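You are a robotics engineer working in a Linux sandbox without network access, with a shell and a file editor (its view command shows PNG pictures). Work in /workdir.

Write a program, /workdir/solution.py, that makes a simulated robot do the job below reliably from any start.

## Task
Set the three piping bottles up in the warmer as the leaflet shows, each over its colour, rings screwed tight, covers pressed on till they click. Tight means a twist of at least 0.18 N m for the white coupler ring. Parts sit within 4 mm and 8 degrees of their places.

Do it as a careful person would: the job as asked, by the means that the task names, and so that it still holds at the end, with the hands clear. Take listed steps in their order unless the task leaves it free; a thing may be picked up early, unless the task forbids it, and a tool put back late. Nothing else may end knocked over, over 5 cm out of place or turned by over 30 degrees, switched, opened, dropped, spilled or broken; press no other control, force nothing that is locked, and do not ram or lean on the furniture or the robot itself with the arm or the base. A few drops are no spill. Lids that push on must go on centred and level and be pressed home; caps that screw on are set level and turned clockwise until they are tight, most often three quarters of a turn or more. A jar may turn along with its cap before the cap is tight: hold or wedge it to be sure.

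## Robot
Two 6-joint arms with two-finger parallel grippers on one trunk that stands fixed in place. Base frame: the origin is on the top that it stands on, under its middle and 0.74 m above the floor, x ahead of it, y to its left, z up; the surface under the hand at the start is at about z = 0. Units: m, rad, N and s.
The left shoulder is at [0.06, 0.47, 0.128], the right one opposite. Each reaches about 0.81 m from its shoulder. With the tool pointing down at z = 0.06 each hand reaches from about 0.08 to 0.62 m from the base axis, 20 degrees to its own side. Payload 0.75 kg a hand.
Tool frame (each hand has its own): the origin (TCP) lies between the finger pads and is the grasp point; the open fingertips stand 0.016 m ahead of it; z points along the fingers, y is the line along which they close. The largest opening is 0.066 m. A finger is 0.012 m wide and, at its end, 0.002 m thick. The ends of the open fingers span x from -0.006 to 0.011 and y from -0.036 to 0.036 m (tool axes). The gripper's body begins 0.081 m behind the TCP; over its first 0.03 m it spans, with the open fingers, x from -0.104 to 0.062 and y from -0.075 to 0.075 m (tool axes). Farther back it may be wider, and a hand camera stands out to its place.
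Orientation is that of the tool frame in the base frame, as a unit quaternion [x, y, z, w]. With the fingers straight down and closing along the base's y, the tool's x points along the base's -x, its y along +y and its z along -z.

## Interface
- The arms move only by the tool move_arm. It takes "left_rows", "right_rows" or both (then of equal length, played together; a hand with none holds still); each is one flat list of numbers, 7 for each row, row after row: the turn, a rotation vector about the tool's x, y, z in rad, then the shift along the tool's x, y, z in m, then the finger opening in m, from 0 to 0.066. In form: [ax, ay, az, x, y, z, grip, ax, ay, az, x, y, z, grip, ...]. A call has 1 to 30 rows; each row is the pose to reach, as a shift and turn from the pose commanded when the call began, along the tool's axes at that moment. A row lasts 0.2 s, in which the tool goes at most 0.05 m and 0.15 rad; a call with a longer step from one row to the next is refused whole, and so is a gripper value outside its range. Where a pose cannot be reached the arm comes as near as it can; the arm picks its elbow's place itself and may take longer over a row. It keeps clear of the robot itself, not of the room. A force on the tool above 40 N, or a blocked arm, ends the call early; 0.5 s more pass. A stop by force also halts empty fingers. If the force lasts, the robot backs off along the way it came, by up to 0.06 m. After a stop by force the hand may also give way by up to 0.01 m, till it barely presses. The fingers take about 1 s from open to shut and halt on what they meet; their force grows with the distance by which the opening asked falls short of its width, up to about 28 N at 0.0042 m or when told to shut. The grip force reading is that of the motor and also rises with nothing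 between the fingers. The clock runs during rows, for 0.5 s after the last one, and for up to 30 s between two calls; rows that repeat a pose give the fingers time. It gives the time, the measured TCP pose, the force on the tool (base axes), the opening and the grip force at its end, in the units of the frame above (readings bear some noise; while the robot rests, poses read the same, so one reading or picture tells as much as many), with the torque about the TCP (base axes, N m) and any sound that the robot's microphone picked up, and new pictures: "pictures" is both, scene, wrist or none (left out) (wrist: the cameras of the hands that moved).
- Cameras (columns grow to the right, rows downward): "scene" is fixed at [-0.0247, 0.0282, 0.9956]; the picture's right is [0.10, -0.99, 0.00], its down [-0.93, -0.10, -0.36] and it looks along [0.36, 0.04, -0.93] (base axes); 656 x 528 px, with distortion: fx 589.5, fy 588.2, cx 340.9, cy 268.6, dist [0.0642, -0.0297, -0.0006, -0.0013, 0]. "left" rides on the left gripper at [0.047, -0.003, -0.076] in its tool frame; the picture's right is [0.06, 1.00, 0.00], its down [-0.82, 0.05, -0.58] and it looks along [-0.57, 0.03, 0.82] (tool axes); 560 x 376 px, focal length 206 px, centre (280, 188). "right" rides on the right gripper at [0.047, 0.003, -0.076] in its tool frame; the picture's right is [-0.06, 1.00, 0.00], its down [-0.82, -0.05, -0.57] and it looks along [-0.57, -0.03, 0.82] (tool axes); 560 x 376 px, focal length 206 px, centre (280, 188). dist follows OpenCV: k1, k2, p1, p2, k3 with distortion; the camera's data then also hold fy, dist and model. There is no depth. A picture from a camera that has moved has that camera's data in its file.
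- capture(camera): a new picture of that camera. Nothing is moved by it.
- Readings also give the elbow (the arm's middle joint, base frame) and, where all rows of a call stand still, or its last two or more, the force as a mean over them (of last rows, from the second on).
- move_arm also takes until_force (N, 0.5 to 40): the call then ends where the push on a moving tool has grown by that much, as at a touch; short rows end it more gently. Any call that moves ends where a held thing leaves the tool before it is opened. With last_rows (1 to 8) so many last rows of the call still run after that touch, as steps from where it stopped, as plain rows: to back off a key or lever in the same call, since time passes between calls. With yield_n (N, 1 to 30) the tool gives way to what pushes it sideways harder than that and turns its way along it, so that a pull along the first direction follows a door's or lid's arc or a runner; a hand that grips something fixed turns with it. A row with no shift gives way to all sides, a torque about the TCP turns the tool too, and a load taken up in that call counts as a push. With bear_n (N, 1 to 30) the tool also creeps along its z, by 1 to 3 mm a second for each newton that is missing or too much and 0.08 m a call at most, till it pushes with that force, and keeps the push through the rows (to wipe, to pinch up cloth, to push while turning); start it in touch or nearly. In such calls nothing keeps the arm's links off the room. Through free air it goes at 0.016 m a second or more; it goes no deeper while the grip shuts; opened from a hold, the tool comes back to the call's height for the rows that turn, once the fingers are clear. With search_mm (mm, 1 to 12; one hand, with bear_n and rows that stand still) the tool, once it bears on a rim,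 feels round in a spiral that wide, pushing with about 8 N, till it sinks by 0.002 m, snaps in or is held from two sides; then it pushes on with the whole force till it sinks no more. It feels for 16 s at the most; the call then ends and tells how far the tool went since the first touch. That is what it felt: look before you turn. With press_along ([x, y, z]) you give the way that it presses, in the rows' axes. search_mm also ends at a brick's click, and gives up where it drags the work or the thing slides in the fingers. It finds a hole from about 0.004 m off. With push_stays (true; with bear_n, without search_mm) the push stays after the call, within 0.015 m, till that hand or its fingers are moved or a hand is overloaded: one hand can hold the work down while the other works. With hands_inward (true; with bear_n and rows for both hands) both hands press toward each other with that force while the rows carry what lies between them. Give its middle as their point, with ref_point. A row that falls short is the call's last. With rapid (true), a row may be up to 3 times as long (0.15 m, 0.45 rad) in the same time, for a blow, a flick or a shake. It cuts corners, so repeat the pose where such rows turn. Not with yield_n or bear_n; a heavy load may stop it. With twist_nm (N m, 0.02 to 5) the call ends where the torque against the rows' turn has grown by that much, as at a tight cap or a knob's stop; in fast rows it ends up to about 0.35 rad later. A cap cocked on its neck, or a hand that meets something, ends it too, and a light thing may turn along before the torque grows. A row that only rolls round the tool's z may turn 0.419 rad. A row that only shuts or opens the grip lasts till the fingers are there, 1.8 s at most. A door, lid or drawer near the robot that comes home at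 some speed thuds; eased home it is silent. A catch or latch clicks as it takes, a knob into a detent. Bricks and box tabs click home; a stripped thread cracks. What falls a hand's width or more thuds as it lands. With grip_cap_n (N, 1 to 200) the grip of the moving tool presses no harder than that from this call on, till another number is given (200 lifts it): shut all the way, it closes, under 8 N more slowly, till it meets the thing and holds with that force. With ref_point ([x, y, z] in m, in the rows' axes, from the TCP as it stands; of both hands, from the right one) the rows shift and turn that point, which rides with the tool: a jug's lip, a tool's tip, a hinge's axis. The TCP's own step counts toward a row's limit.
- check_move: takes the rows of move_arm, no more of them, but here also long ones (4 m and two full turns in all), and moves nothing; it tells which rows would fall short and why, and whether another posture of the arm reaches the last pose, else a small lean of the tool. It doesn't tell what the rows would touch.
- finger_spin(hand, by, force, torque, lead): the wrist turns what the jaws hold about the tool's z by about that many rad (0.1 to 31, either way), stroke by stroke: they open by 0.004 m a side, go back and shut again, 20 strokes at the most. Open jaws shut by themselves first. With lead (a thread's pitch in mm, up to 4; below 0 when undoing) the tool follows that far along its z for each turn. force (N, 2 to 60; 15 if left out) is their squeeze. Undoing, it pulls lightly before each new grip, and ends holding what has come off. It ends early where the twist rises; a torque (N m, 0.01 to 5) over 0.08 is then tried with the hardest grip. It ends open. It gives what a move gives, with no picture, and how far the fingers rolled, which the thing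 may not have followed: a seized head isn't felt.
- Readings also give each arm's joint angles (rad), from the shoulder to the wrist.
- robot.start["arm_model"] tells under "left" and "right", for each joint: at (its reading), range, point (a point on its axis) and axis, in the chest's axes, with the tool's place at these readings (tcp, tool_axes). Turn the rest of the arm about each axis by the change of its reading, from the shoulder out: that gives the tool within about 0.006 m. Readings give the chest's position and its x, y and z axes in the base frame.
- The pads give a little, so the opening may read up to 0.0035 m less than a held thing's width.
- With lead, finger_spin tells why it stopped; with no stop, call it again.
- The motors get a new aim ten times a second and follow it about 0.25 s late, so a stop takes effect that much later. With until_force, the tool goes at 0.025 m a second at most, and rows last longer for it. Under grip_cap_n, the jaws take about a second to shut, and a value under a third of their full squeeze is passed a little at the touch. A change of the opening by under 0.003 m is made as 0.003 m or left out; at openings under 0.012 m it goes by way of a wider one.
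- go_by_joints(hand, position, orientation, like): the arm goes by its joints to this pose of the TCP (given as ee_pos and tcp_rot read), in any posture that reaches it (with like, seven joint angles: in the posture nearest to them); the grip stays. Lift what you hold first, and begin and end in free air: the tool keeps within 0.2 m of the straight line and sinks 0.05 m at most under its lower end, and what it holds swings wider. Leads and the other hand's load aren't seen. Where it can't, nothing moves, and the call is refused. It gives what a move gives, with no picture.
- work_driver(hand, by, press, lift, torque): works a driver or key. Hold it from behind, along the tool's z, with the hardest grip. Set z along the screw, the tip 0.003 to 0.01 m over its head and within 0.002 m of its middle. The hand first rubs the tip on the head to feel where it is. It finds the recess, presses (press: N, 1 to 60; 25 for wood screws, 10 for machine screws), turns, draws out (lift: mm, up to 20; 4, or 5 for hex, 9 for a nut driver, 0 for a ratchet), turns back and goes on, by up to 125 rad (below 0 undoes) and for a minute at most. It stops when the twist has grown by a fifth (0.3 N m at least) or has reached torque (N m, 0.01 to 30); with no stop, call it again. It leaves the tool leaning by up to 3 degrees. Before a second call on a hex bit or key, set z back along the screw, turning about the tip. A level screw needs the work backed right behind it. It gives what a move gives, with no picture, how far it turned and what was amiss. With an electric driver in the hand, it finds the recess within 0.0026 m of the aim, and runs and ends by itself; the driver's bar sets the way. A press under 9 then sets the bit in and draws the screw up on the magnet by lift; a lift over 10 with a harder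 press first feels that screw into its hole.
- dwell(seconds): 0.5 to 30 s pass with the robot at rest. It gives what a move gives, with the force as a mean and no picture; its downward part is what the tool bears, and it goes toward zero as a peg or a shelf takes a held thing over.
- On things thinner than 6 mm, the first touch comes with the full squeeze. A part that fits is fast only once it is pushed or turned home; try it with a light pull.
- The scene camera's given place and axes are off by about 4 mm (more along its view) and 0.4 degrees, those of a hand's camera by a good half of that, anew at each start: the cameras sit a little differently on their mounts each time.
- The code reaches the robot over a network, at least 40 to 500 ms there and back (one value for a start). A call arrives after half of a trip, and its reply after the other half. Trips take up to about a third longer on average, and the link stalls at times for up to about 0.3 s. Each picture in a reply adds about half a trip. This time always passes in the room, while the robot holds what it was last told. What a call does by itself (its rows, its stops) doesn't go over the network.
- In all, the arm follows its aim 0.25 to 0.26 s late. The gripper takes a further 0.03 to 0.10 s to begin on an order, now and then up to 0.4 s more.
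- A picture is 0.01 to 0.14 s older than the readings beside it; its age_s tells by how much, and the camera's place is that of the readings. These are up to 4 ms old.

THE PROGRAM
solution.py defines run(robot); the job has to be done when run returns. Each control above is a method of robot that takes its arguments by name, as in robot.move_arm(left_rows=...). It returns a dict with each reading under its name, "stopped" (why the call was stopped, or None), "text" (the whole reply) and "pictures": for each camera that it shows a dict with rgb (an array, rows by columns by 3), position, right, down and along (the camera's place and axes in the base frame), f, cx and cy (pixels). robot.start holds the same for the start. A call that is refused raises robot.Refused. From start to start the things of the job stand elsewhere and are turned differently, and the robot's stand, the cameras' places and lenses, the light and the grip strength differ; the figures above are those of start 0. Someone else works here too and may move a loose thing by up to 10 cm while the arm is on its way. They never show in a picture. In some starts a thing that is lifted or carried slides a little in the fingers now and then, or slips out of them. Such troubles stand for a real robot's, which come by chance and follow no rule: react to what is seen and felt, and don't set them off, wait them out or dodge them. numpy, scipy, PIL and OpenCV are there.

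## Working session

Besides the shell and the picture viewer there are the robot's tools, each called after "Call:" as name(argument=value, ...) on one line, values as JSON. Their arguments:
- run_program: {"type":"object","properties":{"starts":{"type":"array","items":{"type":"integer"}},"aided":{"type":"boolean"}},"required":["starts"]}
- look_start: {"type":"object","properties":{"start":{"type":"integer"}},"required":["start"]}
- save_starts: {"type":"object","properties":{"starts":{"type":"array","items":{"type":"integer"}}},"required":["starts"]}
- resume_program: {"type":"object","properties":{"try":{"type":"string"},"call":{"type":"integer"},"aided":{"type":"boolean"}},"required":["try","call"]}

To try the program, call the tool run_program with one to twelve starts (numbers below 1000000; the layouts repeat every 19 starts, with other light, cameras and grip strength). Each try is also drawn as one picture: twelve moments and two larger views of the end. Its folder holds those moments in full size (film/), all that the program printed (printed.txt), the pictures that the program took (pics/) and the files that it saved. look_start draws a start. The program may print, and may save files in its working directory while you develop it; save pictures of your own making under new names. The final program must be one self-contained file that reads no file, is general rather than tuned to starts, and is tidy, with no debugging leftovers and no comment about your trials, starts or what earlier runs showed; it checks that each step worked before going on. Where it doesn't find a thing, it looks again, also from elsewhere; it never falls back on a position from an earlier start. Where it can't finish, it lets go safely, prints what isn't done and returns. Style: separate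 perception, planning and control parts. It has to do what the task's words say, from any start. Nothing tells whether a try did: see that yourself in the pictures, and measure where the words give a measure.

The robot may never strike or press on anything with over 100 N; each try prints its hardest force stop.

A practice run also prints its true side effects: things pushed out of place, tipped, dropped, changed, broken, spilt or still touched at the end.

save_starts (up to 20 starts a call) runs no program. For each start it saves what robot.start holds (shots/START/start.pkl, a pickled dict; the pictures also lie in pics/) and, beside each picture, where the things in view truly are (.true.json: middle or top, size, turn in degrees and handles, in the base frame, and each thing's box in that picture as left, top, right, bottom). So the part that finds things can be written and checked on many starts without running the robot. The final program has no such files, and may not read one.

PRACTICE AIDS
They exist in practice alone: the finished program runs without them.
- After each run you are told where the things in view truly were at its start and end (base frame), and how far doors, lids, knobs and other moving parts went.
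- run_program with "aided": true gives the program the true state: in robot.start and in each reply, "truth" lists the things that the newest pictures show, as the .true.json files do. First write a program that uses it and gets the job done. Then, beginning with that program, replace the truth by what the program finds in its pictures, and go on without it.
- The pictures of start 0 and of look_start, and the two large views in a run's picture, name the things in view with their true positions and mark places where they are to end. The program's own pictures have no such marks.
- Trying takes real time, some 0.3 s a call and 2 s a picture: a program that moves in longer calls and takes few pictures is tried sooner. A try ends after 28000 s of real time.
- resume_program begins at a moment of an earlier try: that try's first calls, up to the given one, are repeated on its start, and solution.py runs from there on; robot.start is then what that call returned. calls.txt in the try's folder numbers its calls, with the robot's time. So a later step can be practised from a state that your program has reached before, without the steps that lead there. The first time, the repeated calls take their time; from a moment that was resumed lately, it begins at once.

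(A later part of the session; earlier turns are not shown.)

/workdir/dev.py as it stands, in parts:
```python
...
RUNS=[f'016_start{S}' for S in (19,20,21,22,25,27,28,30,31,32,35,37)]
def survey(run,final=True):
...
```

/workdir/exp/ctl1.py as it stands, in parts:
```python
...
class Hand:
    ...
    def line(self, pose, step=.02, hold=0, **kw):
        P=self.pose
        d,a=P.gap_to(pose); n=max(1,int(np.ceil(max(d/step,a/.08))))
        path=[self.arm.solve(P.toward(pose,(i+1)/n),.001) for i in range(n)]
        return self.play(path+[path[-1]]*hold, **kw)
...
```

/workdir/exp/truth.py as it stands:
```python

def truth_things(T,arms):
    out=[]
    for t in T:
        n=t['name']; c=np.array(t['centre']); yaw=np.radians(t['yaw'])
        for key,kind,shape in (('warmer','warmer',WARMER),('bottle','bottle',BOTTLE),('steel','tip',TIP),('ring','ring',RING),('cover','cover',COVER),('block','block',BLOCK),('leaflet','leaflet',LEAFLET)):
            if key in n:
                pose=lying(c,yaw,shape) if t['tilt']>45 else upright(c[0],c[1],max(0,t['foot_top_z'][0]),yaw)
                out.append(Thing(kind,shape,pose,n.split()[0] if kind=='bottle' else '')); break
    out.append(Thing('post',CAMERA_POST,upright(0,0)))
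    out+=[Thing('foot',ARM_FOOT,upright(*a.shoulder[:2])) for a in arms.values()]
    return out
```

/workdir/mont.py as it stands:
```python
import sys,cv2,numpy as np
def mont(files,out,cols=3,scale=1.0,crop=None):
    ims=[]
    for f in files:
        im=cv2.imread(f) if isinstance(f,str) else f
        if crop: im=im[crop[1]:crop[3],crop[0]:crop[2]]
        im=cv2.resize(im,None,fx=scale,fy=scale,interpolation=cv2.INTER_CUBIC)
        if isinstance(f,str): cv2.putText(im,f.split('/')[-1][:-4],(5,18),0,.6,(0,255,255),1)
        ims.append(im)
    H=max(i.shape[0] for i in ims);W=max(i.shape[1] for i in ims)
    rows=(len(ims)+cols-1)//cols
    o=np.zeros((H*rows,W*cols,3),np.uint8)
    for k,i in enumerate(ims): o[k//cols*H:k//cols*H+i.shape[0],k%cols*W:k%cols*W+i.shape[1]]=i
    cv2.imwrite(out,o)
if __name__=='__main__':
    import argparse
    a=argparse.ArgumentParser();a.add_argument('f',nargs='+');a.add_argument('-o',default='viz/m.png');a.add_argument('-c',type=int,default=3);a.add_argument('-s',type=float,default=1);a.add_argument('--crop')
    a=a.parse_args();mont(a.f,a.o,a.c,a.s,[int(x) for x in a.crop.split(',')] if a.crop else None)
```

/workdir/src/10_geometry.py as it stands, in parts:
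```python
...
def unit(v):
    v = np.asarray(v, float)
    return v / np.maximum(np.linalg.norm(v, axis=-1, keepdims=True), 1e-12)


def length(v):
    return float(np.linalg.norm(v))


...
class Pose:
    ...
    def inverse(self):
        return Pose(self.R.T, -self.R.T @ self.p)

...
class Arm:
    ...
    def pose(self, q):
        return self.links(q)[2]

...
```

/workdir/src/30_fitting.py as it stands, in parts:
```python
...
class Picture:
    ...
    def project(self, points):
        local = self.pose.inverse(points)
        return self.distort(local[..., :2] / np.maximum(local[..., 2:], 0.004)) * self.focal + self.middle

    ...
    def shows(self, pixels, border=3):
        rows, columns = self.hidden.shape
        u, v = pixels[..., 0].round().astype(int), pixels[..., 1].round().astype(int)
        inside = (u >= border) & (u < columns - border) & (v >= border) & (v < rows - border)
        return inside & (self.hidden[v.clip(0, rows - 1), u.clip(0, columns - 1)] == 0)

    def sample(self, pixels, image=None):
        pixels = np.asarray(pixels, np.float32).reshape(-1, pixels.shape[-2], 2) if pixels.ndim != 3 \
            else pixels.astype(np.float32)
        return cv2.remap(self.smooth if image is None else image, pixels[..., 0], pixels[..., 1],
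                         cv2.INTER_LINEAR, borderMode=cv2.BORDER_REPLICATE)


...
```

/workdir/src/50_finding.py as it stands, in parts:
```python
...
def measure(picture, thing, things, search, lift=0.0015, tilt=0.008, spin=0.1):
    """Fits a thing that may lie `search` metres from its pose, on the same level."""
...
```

View /workdir/viz/m.png

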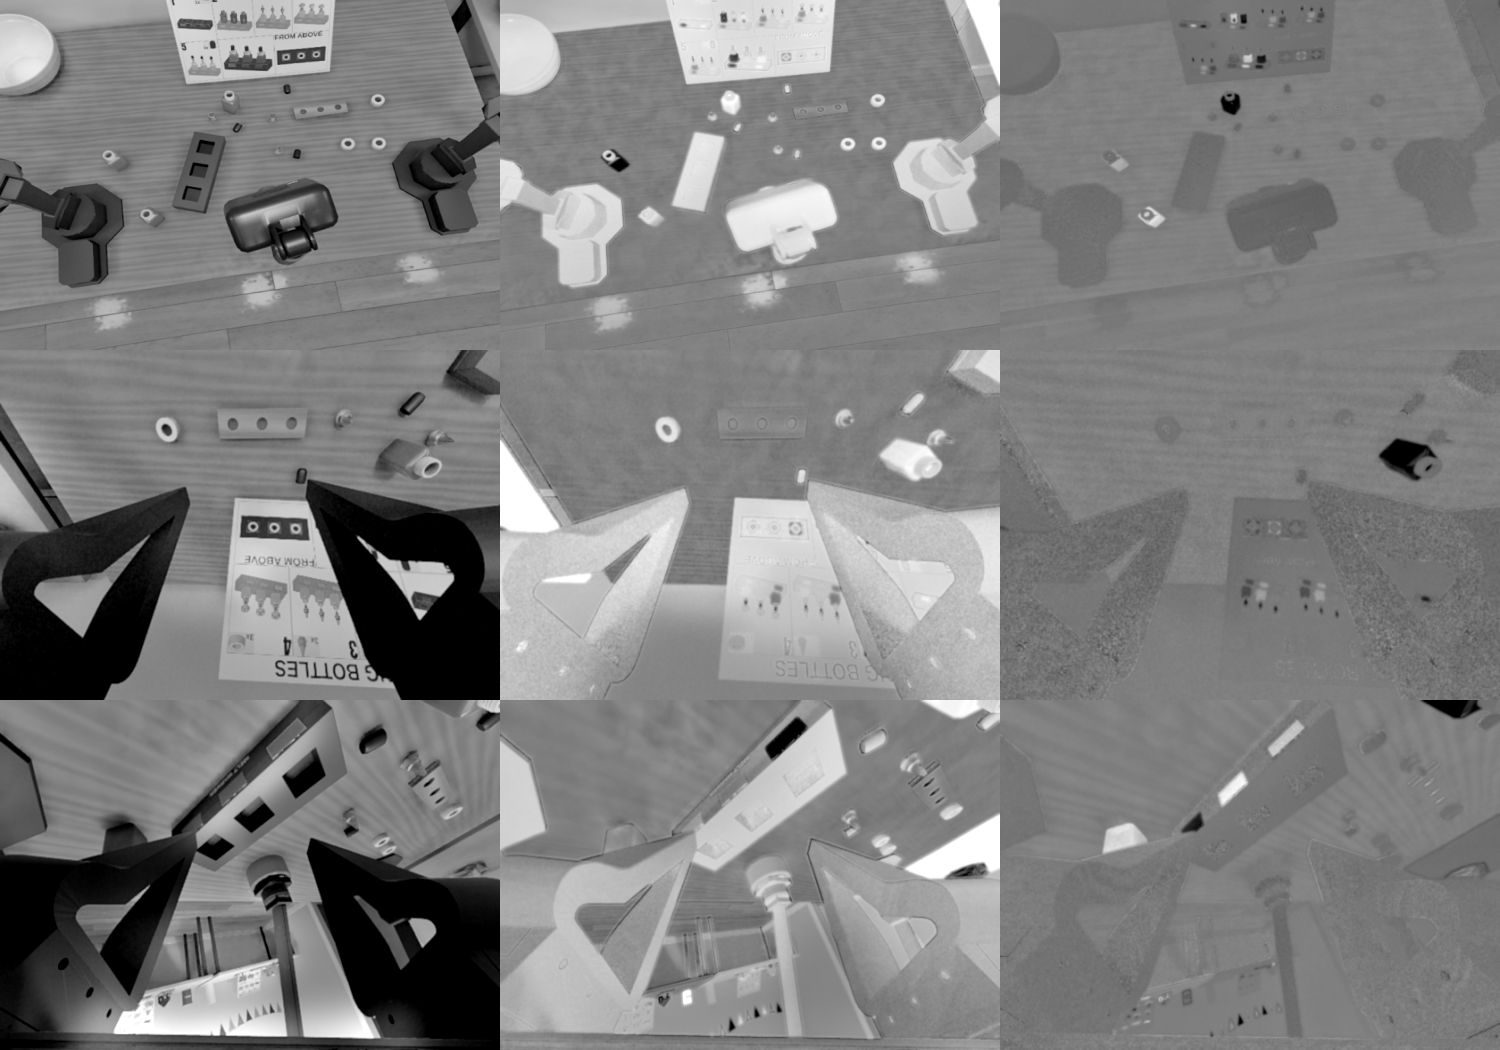

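```bash
cd /workdir; cat > t_d2.py <<'E'
from dev import *
out=[]
def rect(P,pose,u,v,o,W,H,step):
    a,b=np.meshgrid(np.arange(-W,W,step),np.arange(H,-H,-step)); pts=pose(np.array(o)+a[...,None]*u+b[...,None]*v)
    return (255*(P.sample(P.project(pts)).clip(0,255)/255)**.6).astype(np.uint8)[...,::-1].copy()
for run in RUNS[:12]:
    cal,scene,pics,T=survey(run); W=cal.warmer
    P=max(pics,key=lambda P:unit(W.inverse(P.pose.p)-[0,-.042,.03])[1]*-1/length(P.pose.p-W.p)*P.shows(P.project(W([0,-.042,.03]))))
    im=rect(P,W,X,Z,[0,-.042,.023],.13,.03,.0005); cv2.putText(im,run[-2:]+' %.2f'%-unit(W.inverse(P.pose.p)-[0,-.042,.03])[1],(2,12),0,.4,(255,255,255)); out.append(im)
for run in RUNS[:6]:
    cal,scene,pics,T=survey(run); B=[t for t in T if t.kind=='block'][0]
    f=measure(pics[1],B,T,.02); im=rect(pics[1],f.pose,X,Y,[0,0,.014],.13,.03,.0005); cv2.putText(im,'%.2f'%f.score,(2,12),0,.4,(255,255,255)); out.append(im)
for im in out:
    for k in range(-12,13): cv2.line(im,(260+k*20,114 if k%5 else 108),(260+k*20,120),(0,255,255))
    for k in range(-2,3): cv2.line(im,(514,60+k*20),(520,60+k*20),(0,255,255))
mont(out,'viz/m.png',3)
E
python3 t_d2.py
```

```text
(no output)
```

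View /workdir/viz/m.png

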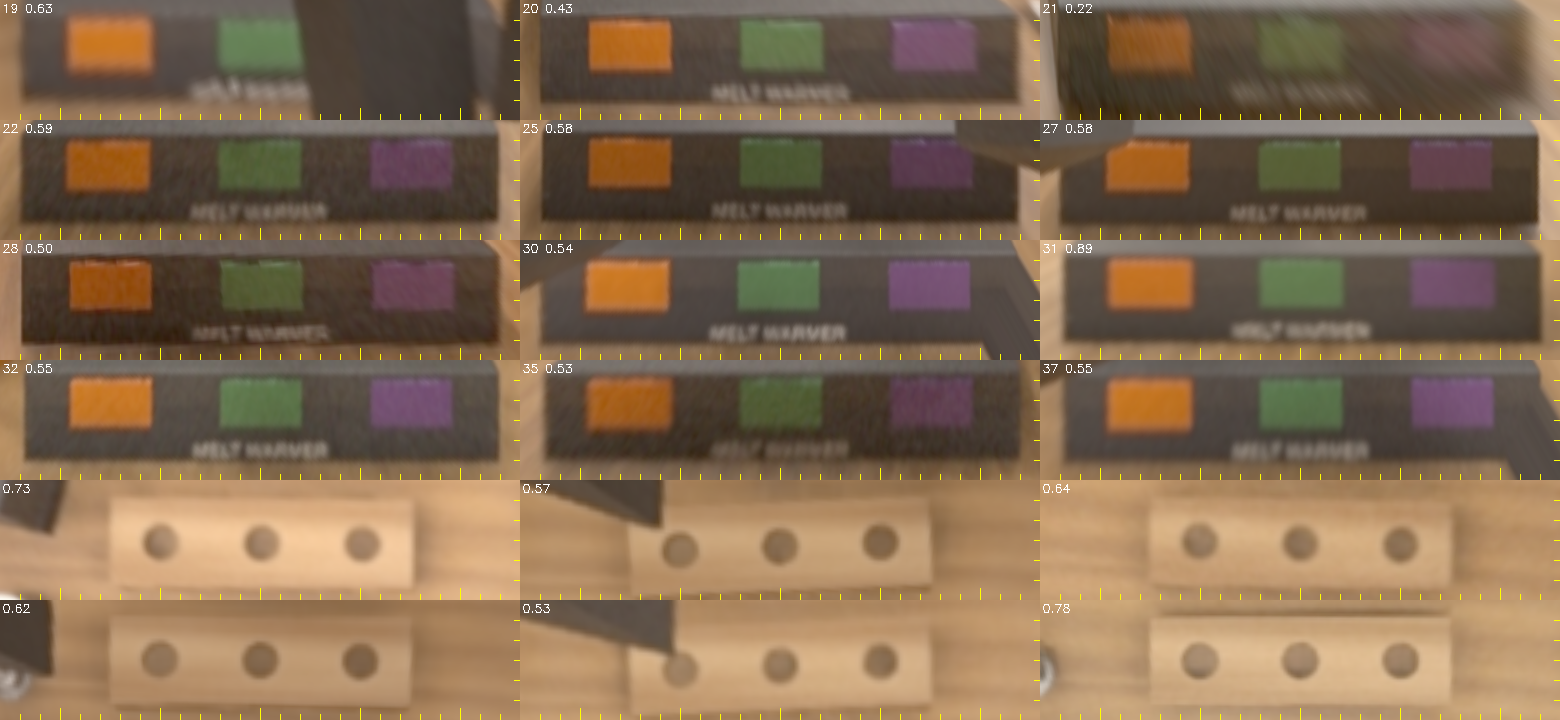

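```bash
cd /workdir; ls; wc -l src/*.py exp/*.py
```

```text
__pycache__
cal.pkl
dev.py
exp
ff.pkl
mk.sh
mont.py
old
pics
plot.py
runs
sag.pkl
shots
solution.py
src
start0
t_b.py
t_cal.py
t_d0.py
t_d1.py
t_d2.py
t_ff.py
t_ff2.py
t_ff3.py
t_p.py
t_plan.py
t_r.py
t_s.py
t_s2.py
t_s3.py
t_sag.py
t_sag2.py
t_tau.py
t_v.py
t_w.py
viz
wviews.pkl
  157 src/10_geometry.py
  284 src/20_shapes.py
  199 src/30_fitting.py
  129 src/40_calibration.py
   27 src/50_finding.py
  227 src/60_planning.py
  118 src/70_control.py
   38 exp/base.py
   54 exp/ctl0.py
  117 exp/ctl1.py
   19 exp/dev0.py
   44 exp/e1.py
   36 exp/e10.py
   39 exp/e11.py
   24 exp/e12.py
   25 exp/e13.py
   30 exp/e2.py
   36 exp/e3.py
   29 exp/e4.py
   12 exp/e5.py
   19 exp/e6.py
   25 exp/e7.py
   22 exp/e8.py
   29 exp/e9.py
   28 exp/kin.py
   86 exp/sk0.py
   12 exp/truth.py
 1865 total
```

```bash
cd /workdir; cat src/0*.py src/10_geometry.py src/20_shapes.py
```

```text
import copy
import functools
import itertools
from dataclasses import dataclass, field

import cv2
import numpy as np
from scipy.spatial.transform import Rotation

# ----------------------------------------------------------------------------
# Geometry
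# ----------------------------------------------------------------------------
X, Y, Z = np.eye(3)
TOOL_DOWN = np.diag([-1.0, 1.0, -1.0])


def unit(v):
    v = np.asarray(v, float)
    return v / np.maximum(np.linalg.norm(v, axis=-1, keepdims=True), 1e-12)


def length(v):
    return float(np.linalg.norm(v))


def wrap(angle, period=2 * np.pi):
    return (angle + period / 2) % period - period / 2


def rotation(vector):
    return cv2.Rodrigues(np.asarray(vector, float))[0]


def rotation_vector(matrix):
    return Rotation.from_matrix(matrix).as_rotvec()


def turn_between(a, b):
    """The least rotation that takes direction a to direction b."""
    axis = np.cross(a, b)
    return rotation(unit(axis) * np.arctan2(length(axis), np.dot(a, b)))


def heading(angle):
    return np.array([np.cos(angle), np.sin(angle), 0.0])


def tool_axes(yaw, pitch=0.0, roll=0.0):
    """Fingers down, the camera facing `yaw`; pitch leans them forward, roll to the left."""
    return rotation(Z * yaw) @ rotation(X * roll) @ rotation(-Y * pitch) @ TOOL_DOWN


@dataclass(frozen=True)
class Pose:
    R: np.ndarray
    p: np.ndarray

    def __matmul__(self, other):
        return Pose(self.R @ other.R, self.R @ other.p + self.p)

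    def __call__(self, points):
        return np.asarray(points, float) @ self.R.T + self.p

    @property
    def inverse(self):
        return Pose(self.R.T, -self.R.T @ self.p)

    @property
    def yaw(self):
        return float(np.arctan2(self.R[1, 0], self.R[0, 0]))

    def shifted(self, offset):
        return Pose(self.R, self.p + offset)

    def turned(self, vector, about=None):
        turn = rotation(vector)
        about = self.p if about is None else about
        return Pose(turn @ self.R, about + turn @ (self.p - about))

    def toward(self, other, share):
        turn = rotation_vector(other.R @ self.R.T)
        return Pose(rotation(turn * share) @ self.R, self.p + (other.p - self.p) * share)

    def gap_to(self, other):
        return length(other.p - self.p), length(rotation_vector(other.R @ self.R.T))


def upright(x, y, z=0.0, yaw=0.0):
    return Pose(rotation(Z * yaw), np.array([x, y, z], float))


def lying(centre, yaw, shape):
    """The pose of a shape on its side, its top end pointing along `yaw`."""
    return Pose(rotation(Z * yaw) @ rotation(Y * np.pi / 2), centre - heading(yaw) * shape.height / 2)


class Arm:
    """Kinematics of one arm. Its angles count about +z and +y of the arm stretched upward."""

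    JOINTS = [0, 1, 3, 4, 5, 6]

    def __init__(self, start, side):
        model = start["arm_model"][side]
        at, points, axes, limits = (np.array(model[key], float)[self.JOINTS]
                                    for key in ("at", "point", "axis", "range"))
        mirror = np.sign(axes[0, 2])
        self.signs = np.array([mirror, 1, 1, mirror, 1, mirror])
        self.limits = np.sort(limits * self.signs[:, None], axis=1)
        self.shoulder = points[1] + start["chest position"]
        upper = points[2] - points[1]
        self.upper = length(upper)
        self.crank = np.arccos(upper[2] / self.upper) * np.sign(
            upper @ heading(at[0] * mirror)) - at[1]
        self.fore = length(points[4] - points[2])
        self.hand = length(model["tcp"] - points[4])

    def angles(self, reading):
        return np.array(reading, float)[self.JOINTS] * self.signs

    def links(self, q):
        """Elbow, wrist and the tool's pose."""
        out, slope = heading(q[0]), q[1] + q[2]
        elbow = self.shoulder + self.upper * (
            out * np.sin(q[1] + self.crank) + Z * np.cos(q[1] + self.crank))
        wrist = elbow + self.fore * (out * np.sin(slope) + Z * np.cos(slope))
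        axes = (rotation(Z * q[0]) @ rotation(Y * slope) @ rotation(Z * q[3])
                @ rotation(Y * q[4]) @ rotation(Z * q[5]))
        return elbow, wrist, Pose(axes, wrist + self.hand * axes[:, 2])

    def pose(self, q):
        return self.links(q)[2]

    def twists(self, q, point):
        """How a point that rides with the tool shifts and turns for each joint, a column each."""
        elbow, wrist, tool = self.links(q)
        across, fore = heading(q[0] + np.pi / 2), unit(wrist - elbow)
        axes = np.array([Z, across, across, fore, rotation(fore * q[3]) @ across, tool.R[:, 2]])
        pivots = np.array([self.shoulder, self.shoulder, elbow, wrist, wrist, wrist])
        return np.hstack([np.cross(axes, point - pivots), axes]).T

    def solve(self, pose, spare=0.004):
        """The angles for a tool pose, elbow up and wrist bent down; None if out of reach."""
        v = pose.p - self.hand * pose.R[:, 2] - self.shoulder
        span = length(v)
        if not 0.17 < span < self.upper + self.fore - spare:
            return None
        swing = np.arctan2(v[1], v[0])
        bend = np.arccos((span ** 2 - self.upper ** 2 - self.fore ** 2)
                         / (2 * self.upper * self.fore))
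        lean = np.arccos(v[2] / span) - np.arctan2(
            self.fore * np.sin(bend), self.upper + self.fore * np.cos(bend))
        rest = rotation(-Y * (lean + bend)) @ rotation(-Z * swing) @ pose.R
        q = np.array([swing, lean - self.crank, bend + self.crank,
                      np.arctan2(rest[1, 2], rest[0, 2]), np.arccos(np.clip(rest[2, 2], -1, 1)),
                      np.arctan2(rest[2, 1], -rest[2, 0])])
        inside = (q > self.limits[:, 0] + 0.03) & (q < self.limits[:, 1] - 0.03)
        return q if inside.all() and q[4] > 0.15 else None


# ----------------------------------------------------------------------------
# Shapes of the things and of the fingers
# ----------------------------------------------------------------------------
# What a colour does across an edge, going outward: lightness, blueness, greenness.
ANY = (0.0, 0.0, 0.0)
OFF_DARK = (1.0, 0.0, 0.0)
OFF_LIGHT = (-1.0, 0.0, 0.0)
OFF_WHITE = (-0.7, -0.7, 0.0)
OFF_STEEL = (0.0, -1.0, 0.0)
OFF_BLACK = (0.85, -0.5, 0.0)


def edge(points, tangents, outward, change):
    """Outline samples, one to a row: point, tangent, outward direction, colour change."""
    points = np.atleast_2d(points)
    return np.hstack([np.broadcast_to(np.asarray(part, float), points.shape)
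                      for part in (points, tangents, outward, change)])


def straight_edge(a, b, outward, change, spacing, trim=0.0):
    a, b = np.asarray(a, float), np.asarray(b, float)
    span = length(b - a)
    count = max(2, int((span - 2 * trim) / spacing))
    shares = (trim + (np.arange(count) + 0.5) / count * (span - 2 * trim)) / span
    return edge(a + shares[:, None] * (b - a), unit(b - a), outward, change)


def box_distance(points, centre, half):
    over = np.abs(points - centre) - half
    return np.linalg.norm(np.maximum(over, 0), axis=-1) + np.minimum(over.max(-1), 0)


def box_corners(centre, half):
    return np.array(list(itertools.product((-1, 1), repeat=3))) * half + centre


def box_outline(eye, centre, half, rounding, change, spacing, creases=False):
    """The silhouette of a box with rounded edges, with the creases of its top if asked."""
    centre, core = np.asarray(centre, float), np.asarray(half) - rounding
    axes, parts = np.eye(3), []
    for along, (i, j) in enumerate(((1, 2), (0, 2), (0, 1))):
        for si, sj in itertools.product((-1, 1), repeat=2):
            corner = centre + si * core[i] * axes[i] + sj * core[j] * axes[j]
            sight = eye - corner
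            facing = int(si * sight[i] > rounding) + int(sj * sight[j] > rounding)
            if facing == 0 or (facing == 2 and not (creases and along != 2)):
                continue
            side = unit(np.cross(axes[along], sight))
            side *= np.sign(side @ (si * axes[i] + sj * axes[j])) or 1
            middle, reach = corner + rounding * side, core[along] * axes[along]
            parts.append(straight_edge(middle - reach, middle + reach, side,
                                       change if facing == 1 else ANY, spacing, spacing / 2))
    return parts


@dataclass(frozen=True)
class Turned:
    """A body of revolution about z, given by (radius, height) pairs from its foot up."""
    profile: tuple
    rims: tuple
    flanks: tuple
    bore: tuple = (0.0, 0.0, 0.0)
    spacing: float = 0.0015

    @property
    def height(self):
        return self.profile[-1][1]

    @property
    def radius(self):
        return max(r for r, _ in self.profile)

    def hull(self):
        ring = np.exp(2j * np.pi * np.arange(16) / 16)
        return np.array([(r * c.real, r * c.imag, z) for r, z in self.profile for c in ring])

    def distance(self, points):
        r, z = np.hypot(points[..., 0], points[..., 1]), points[..., 2]
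        radii, heights = np.array(self.profile).T
        side = r - np.interp(z, heights, radii)
        end = np.maximum(heights[0] - z, z - heights[-1])
        return np.hypot(np.maximum(side, 0), np.maximum(end, 0)) + np.minimum(np.maximum(side, end), 0)

    def hides(self, points):
        radius, low, high = self.bore
        hollow = ((np.hypot(points[..., 0], points[..., 1]) < radius + 2e-4)
                  & (points[..., 2] > low) & (points[..., 2] < high))
        return (self.distance(points) < -2e-4) & ~hollow

    def outline(self, eye):
        parts = []
        for r, z, change in self.rims:
            turn = np.arange(0, 2 * np.pi, 2 * np.pi / max(12, int(2 * np.pi * r / self.spacing)))
            out = np.c_[np.cos(turn), np.sin(turn), 0 * turn]
            parts.append(edge(out * r + Z * z, np.cross(Z, out), out, change))
        for (r0, z0), (r1, z1), change in self.flanks:
            grazing = (r0 + (r1 - r0) / (z1 - z0) * (eye[2] - z0)) / np.hypot(eye[0], eye[1])
            if abs(grazing) < 0.95:
                for sign in (-1, 1):
                    out = heading(np.arctan2(eye[1], eye[0]) + sign * np.arccos(grazing))
                    parts.append(straight_edge(out * r0 + Z * z0, out * r1 + Z * z1, out,
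                                               change, self.spacing))
        return np.vstack(parts)


RING = Turned(profile=((0.0185, 0.0), (0.0185, 0.016)),
              rims=((0.0185, 0.016, OFF_LIGHT), (0.0098, 0.016, OFF_DARK), (0.0185, 0.0, OFF_WHITE)),
              flanks=(((0.0185, 0.0), (0.0185, 0.016), OFF_WHITE),),
              bore=(0.0098, -1.0, 1.0))
TIP = Turned(profile=((0.009, 0.0), (0.009, 0.006), (0.0127, 0.006), (0.0127, 0.0075),
                      (0.0093, 0.0075), (0.0093, 0.018), (0.0067, 0.018), (0.0024, 0.041)),
             rims=((0.0127, 0.0075, OFF_STEEL), (0.0093, 0.018, OFF_STEEL), (0.0024, 0.041, OFF_STEEL)),
             flanks=(((0.0067, 0.018), (0.0024, 0.041), ANY), ((0.0093, 0.0075), (0.0093, 0.018), ANY)),
             spacing=0.001)
COVER = Turned(profile=((0.0098, 0.0), (0.0098, 0.022), (0.0078, 0.026)),
               rims=((0.0098, 0.0, OFF_BLACK), (0.0078, 0.026, OFF_BLACK)),
               flanks=(((0.0098, 0.0), (0.0098, 0.022), OFF_BLACK),
                       ((0.0098, 0.022), (0.0078, 0.026), OFF_BLACK)),
               spacing=0.001)
NECK = Turned(profile=((0.0129, 0.073), (0.0129, 0.092)),
              rims=((0.0129, 0.092, OFF_WHITE), (0.0098, 0.092, OFF_DARK),
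                    (0.0129, 0.073, ANY), (0.0098, 0.073, ANY)),
              flanks=(((0.0129, 0.075), (0.0129, 0.092), ANY),),
              bore=(0.0098, 0.0, 1.0))


class BottleShape:
    """A square bottle with rounded edges and a round neck."""
    centre, half, rounding = np.array([0, 0, 0.0365]), np.array([0.02, 0.02, 0.0365]), 0.005
    height, radius = NECK.height, 0.026
    hull = np.vstack([box_corners(centre, half - 0.002), NECK.hull])

    def distance(self, points):
        body = box_distance(points, self.centre, self.half - self.rounding) - self.rounding
        return np.minimum(body, NECK.distance(points))

    def hides(self, points):
        body = box_distance(points, self.centre, self.half - self.rounding) - self.rounding
        return (body < -3e-4) | NECK.hides(points)

    def outline(self, eye):
        return np.vstack(box_outline(eye, self.centre, self.half, self.rounding, ANY, 0.002)
                         + [NECK.outline(eye)])


class WarmerShape:
    """A box with three square sockets along x; the colour labels are on its -y side."""
    centre, half = np.array([0, 0, 0.023]), np.array([0.12, 0.042, 0.023])
    height, radius = 0.046, 0.127
    pitch, socket, floor = 0.075, 0.021, 0.014
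    hull = box_corners(centre, half)

    def distance(self, points):
        return box_distance(points, self.centre, self.half)

    def hides(self, points):
        across = np.abs(points[..., 0] - self.pitch * np.round(points[..., 0] / self.pitch).clip(-1, 1))
        hollow = (np.maximum(across, np.abs(points[..., 1])) < self.socket + 3e-4) & (
            points[..., 2] > self.floor - 3e-4)
        return (self.distance(points) < -3e-4) & ~hollow

    def outline(self, eye):
        parts = box_outline(eye, self.centre, self.half, 0.0, OFF_BLACK, 0.004, creases=True)
        for slot, out in itertools.product((-1, 0, 1), (X, Y, -X, -Y)):
            middle = X * slot * self.pitch + Z * self.height + out * self.socket
            reach = np.cross(Z, out) * self.socket
            parts.append(straight_edge(middle - reach, middle + reach, out, ANY, 0.003, 0.002))
        return np.vstack(parts)


class BlockShape:
    """The wooden nozzle block, with three holes along x."""
    centre, half = np.array([0, 0, 0.007]), np.array([0.075, 0.022, 0.007])
    height, radius = 0.014, 0.078
    hull = box_corners(centre, half)

    def distance(self, points):
        return box_distance(points, self.centre, self.half)

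    def hides(self, points):
        return self.distance(points) < -3e-4

    def outline(self, eye):
        return np.vstack(box_outline(eye, self.centre, self.half, 0.0, ANY, 0.004))


class LeafletShape:
    """A folded card that stands like a tent; its printed side looks along -y."""
    width, depth, height, radius = 0.42, 0.193, 0.265, 0.235
    hull = np.array([(x * 0.21, y, z) for x in (-1, 1) for y, z in ((-0.0965, 0), (0.0965, 0), (0, 0.265))])

    def distance(self, points):
        slope = unit([self.height, self.depth / 2])
        face = (np.abs(points[..., 1]) - self.depth / 2) * slope[0] + points[..., 2] * slope[1]
        return np.maximum(face, np.maximum(np.abs(points[..., 0]) - self.width / 2, points[..., 2] - self.height))

    def hides(self, points):
        return self.distance(points) < -3e-4


BOTTLE, WARMER, BLOCK, LEAFLET = BottleShape(), WarmerShape(), BlockShape(), LeafletShape()
CAMERA_POST = Turned(profile=((0.055, 0.0), (0.055, 0.03), (0.025, 0.035), (0.025, 0.7)), rims=(), flanks=())
ARM_FOOT = Turned(profile=((0.11, 0.0), (0.11, 0.025), (0.065, 0.03), (0.065, 0.17)), rims=(), flanks=())


class Fingers:
    """The fingers in the tool frame. The corners are those of the +y finger with the jaws shut."""
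    TIP_NEAR, TIP_FAR = (0.0083, 0.0, 0.016), (-0.002, 0.0, 0.016)
    BACK_END, BACK_ROOT = (0.0083, 0.0017, 0.016), (0.0175, 0.0236, -0.033)
    FAR_ROOT = (-0.025, 0.006, -0.051)
    BLADE = (TIP_NEAR, TIP_FAR, BACK_END, BACK_ROOT, FAR_ROOT, (0.0185, 0.0057, -0.0376),
             (-0.0206, 0.007, -0.059), (0.018, 0.007, -0.058))
    KNUCKLE = ((0.027, 0.0058, -0.044), (0.027, 0.027, -0.044), (0.026, 0.027, -0.055),
               (0.018, 0.035, -0.06), (0.018, 0.035, -0.075), (-0.015, 0.007, -0.075),
               (-0.0206, 0.007, -0.059), (0.0185, 0.0057, -0.0376), (0.018, 0.027, -0.038))

    def __init__(self, gap):
        self.gap = gap

    def corners(self, corners, side):
        return (np.array(corners) + Y * self.gap / 2) * (1, side, 1)

    def hulls(self):
        return [self.corners(part, side) for part in (self.BLADE, self.KNUCKLE) for side in (-1, 1)]

    def skin(self):
        """Points all over both fingers."""
        z = np.r_[0.016:-0.02:-0.005, -0.026:-0.08:-0.01]
        stations = (-0.075, -0.05, -0.033, 0.016)
        x_low, x_high, y_low, y_high = (np.interp(z, stations, values) for values in (
            (-0.02, -0.025, -0.019, -0.004), (0.027, 0.027, 0.018, 0.009),
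            (0.007, 0.006, 0.005, 0.0), (0.035, 0.028, 0.024, 0.002)))
        x_middle = (x_low + x_high) / 2
        points = np.vstack([np.c_[x, y, z] for x in (x_low, x_middle, x_high) for y in (y_low, y_high)])
        return np.vstack([self.corners(points, side) for side in (-1, 1)])

    def hides(self, points):
        return np.zeros(points.shape[:-1], bool)

    def outline(self, eye):
        parts = []
        for side in (-1, 1):
            near, far, end, root, far_root = self.corners(
                (self.TIP_NEAR, self.TIP_FAR, self.BACK_END, self.BACK_ROOT, self.FAR_ROOT), side)
            parts += [straight_edge(near, far, -side * Y, OFF_DARK, 0.0006, 0.001),
                      straight_edge(end, end + 0.85 * (root - end), X, OFF_DARK, 0.0015, 0.002),
                      straight_edge(far, far + 0.9 * (far_root - far), -X, OFF_DARK, 0.002, 0.002)]
        return np.vstack(parts)


@functools.cache
def finger_skin(gap):
    return Fingers(gap).skin()


def gripper_body():
    """Points over the gripper's body and the camera brackets, in the tool frame."""
    x, y = np.linspace(-0.104, 0.062, 9), np.linspace(-0.075, 0.075, 8)
    face = np.array(list(itertools.product(x, y)))
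    rim = face[np.isin(face[:, 0], x[[0, -1]]) | np.isin(face[:, 1], y[[0, -1]])]
    return np.vstack([np.c_[layer, np.full(len(layer), z)]
                      for layer, z in ((face, -0.081), (rim, -0.111), (rim * 0.85, -0.145))])


GRIPPER_BODY = gripper_body()


@dataclass(eq=False)
class Thing:
    kind: str
    shape: object
    pose: Pose
    colour: str = ""

    @property
    def centre(self):
        return self.pose(Z * self.shape.height / 2)

    @property
    def name(self):
        return f"{self.colour} {self.kind}".strip()cat: 'src/0*.py': No such file or directory
```

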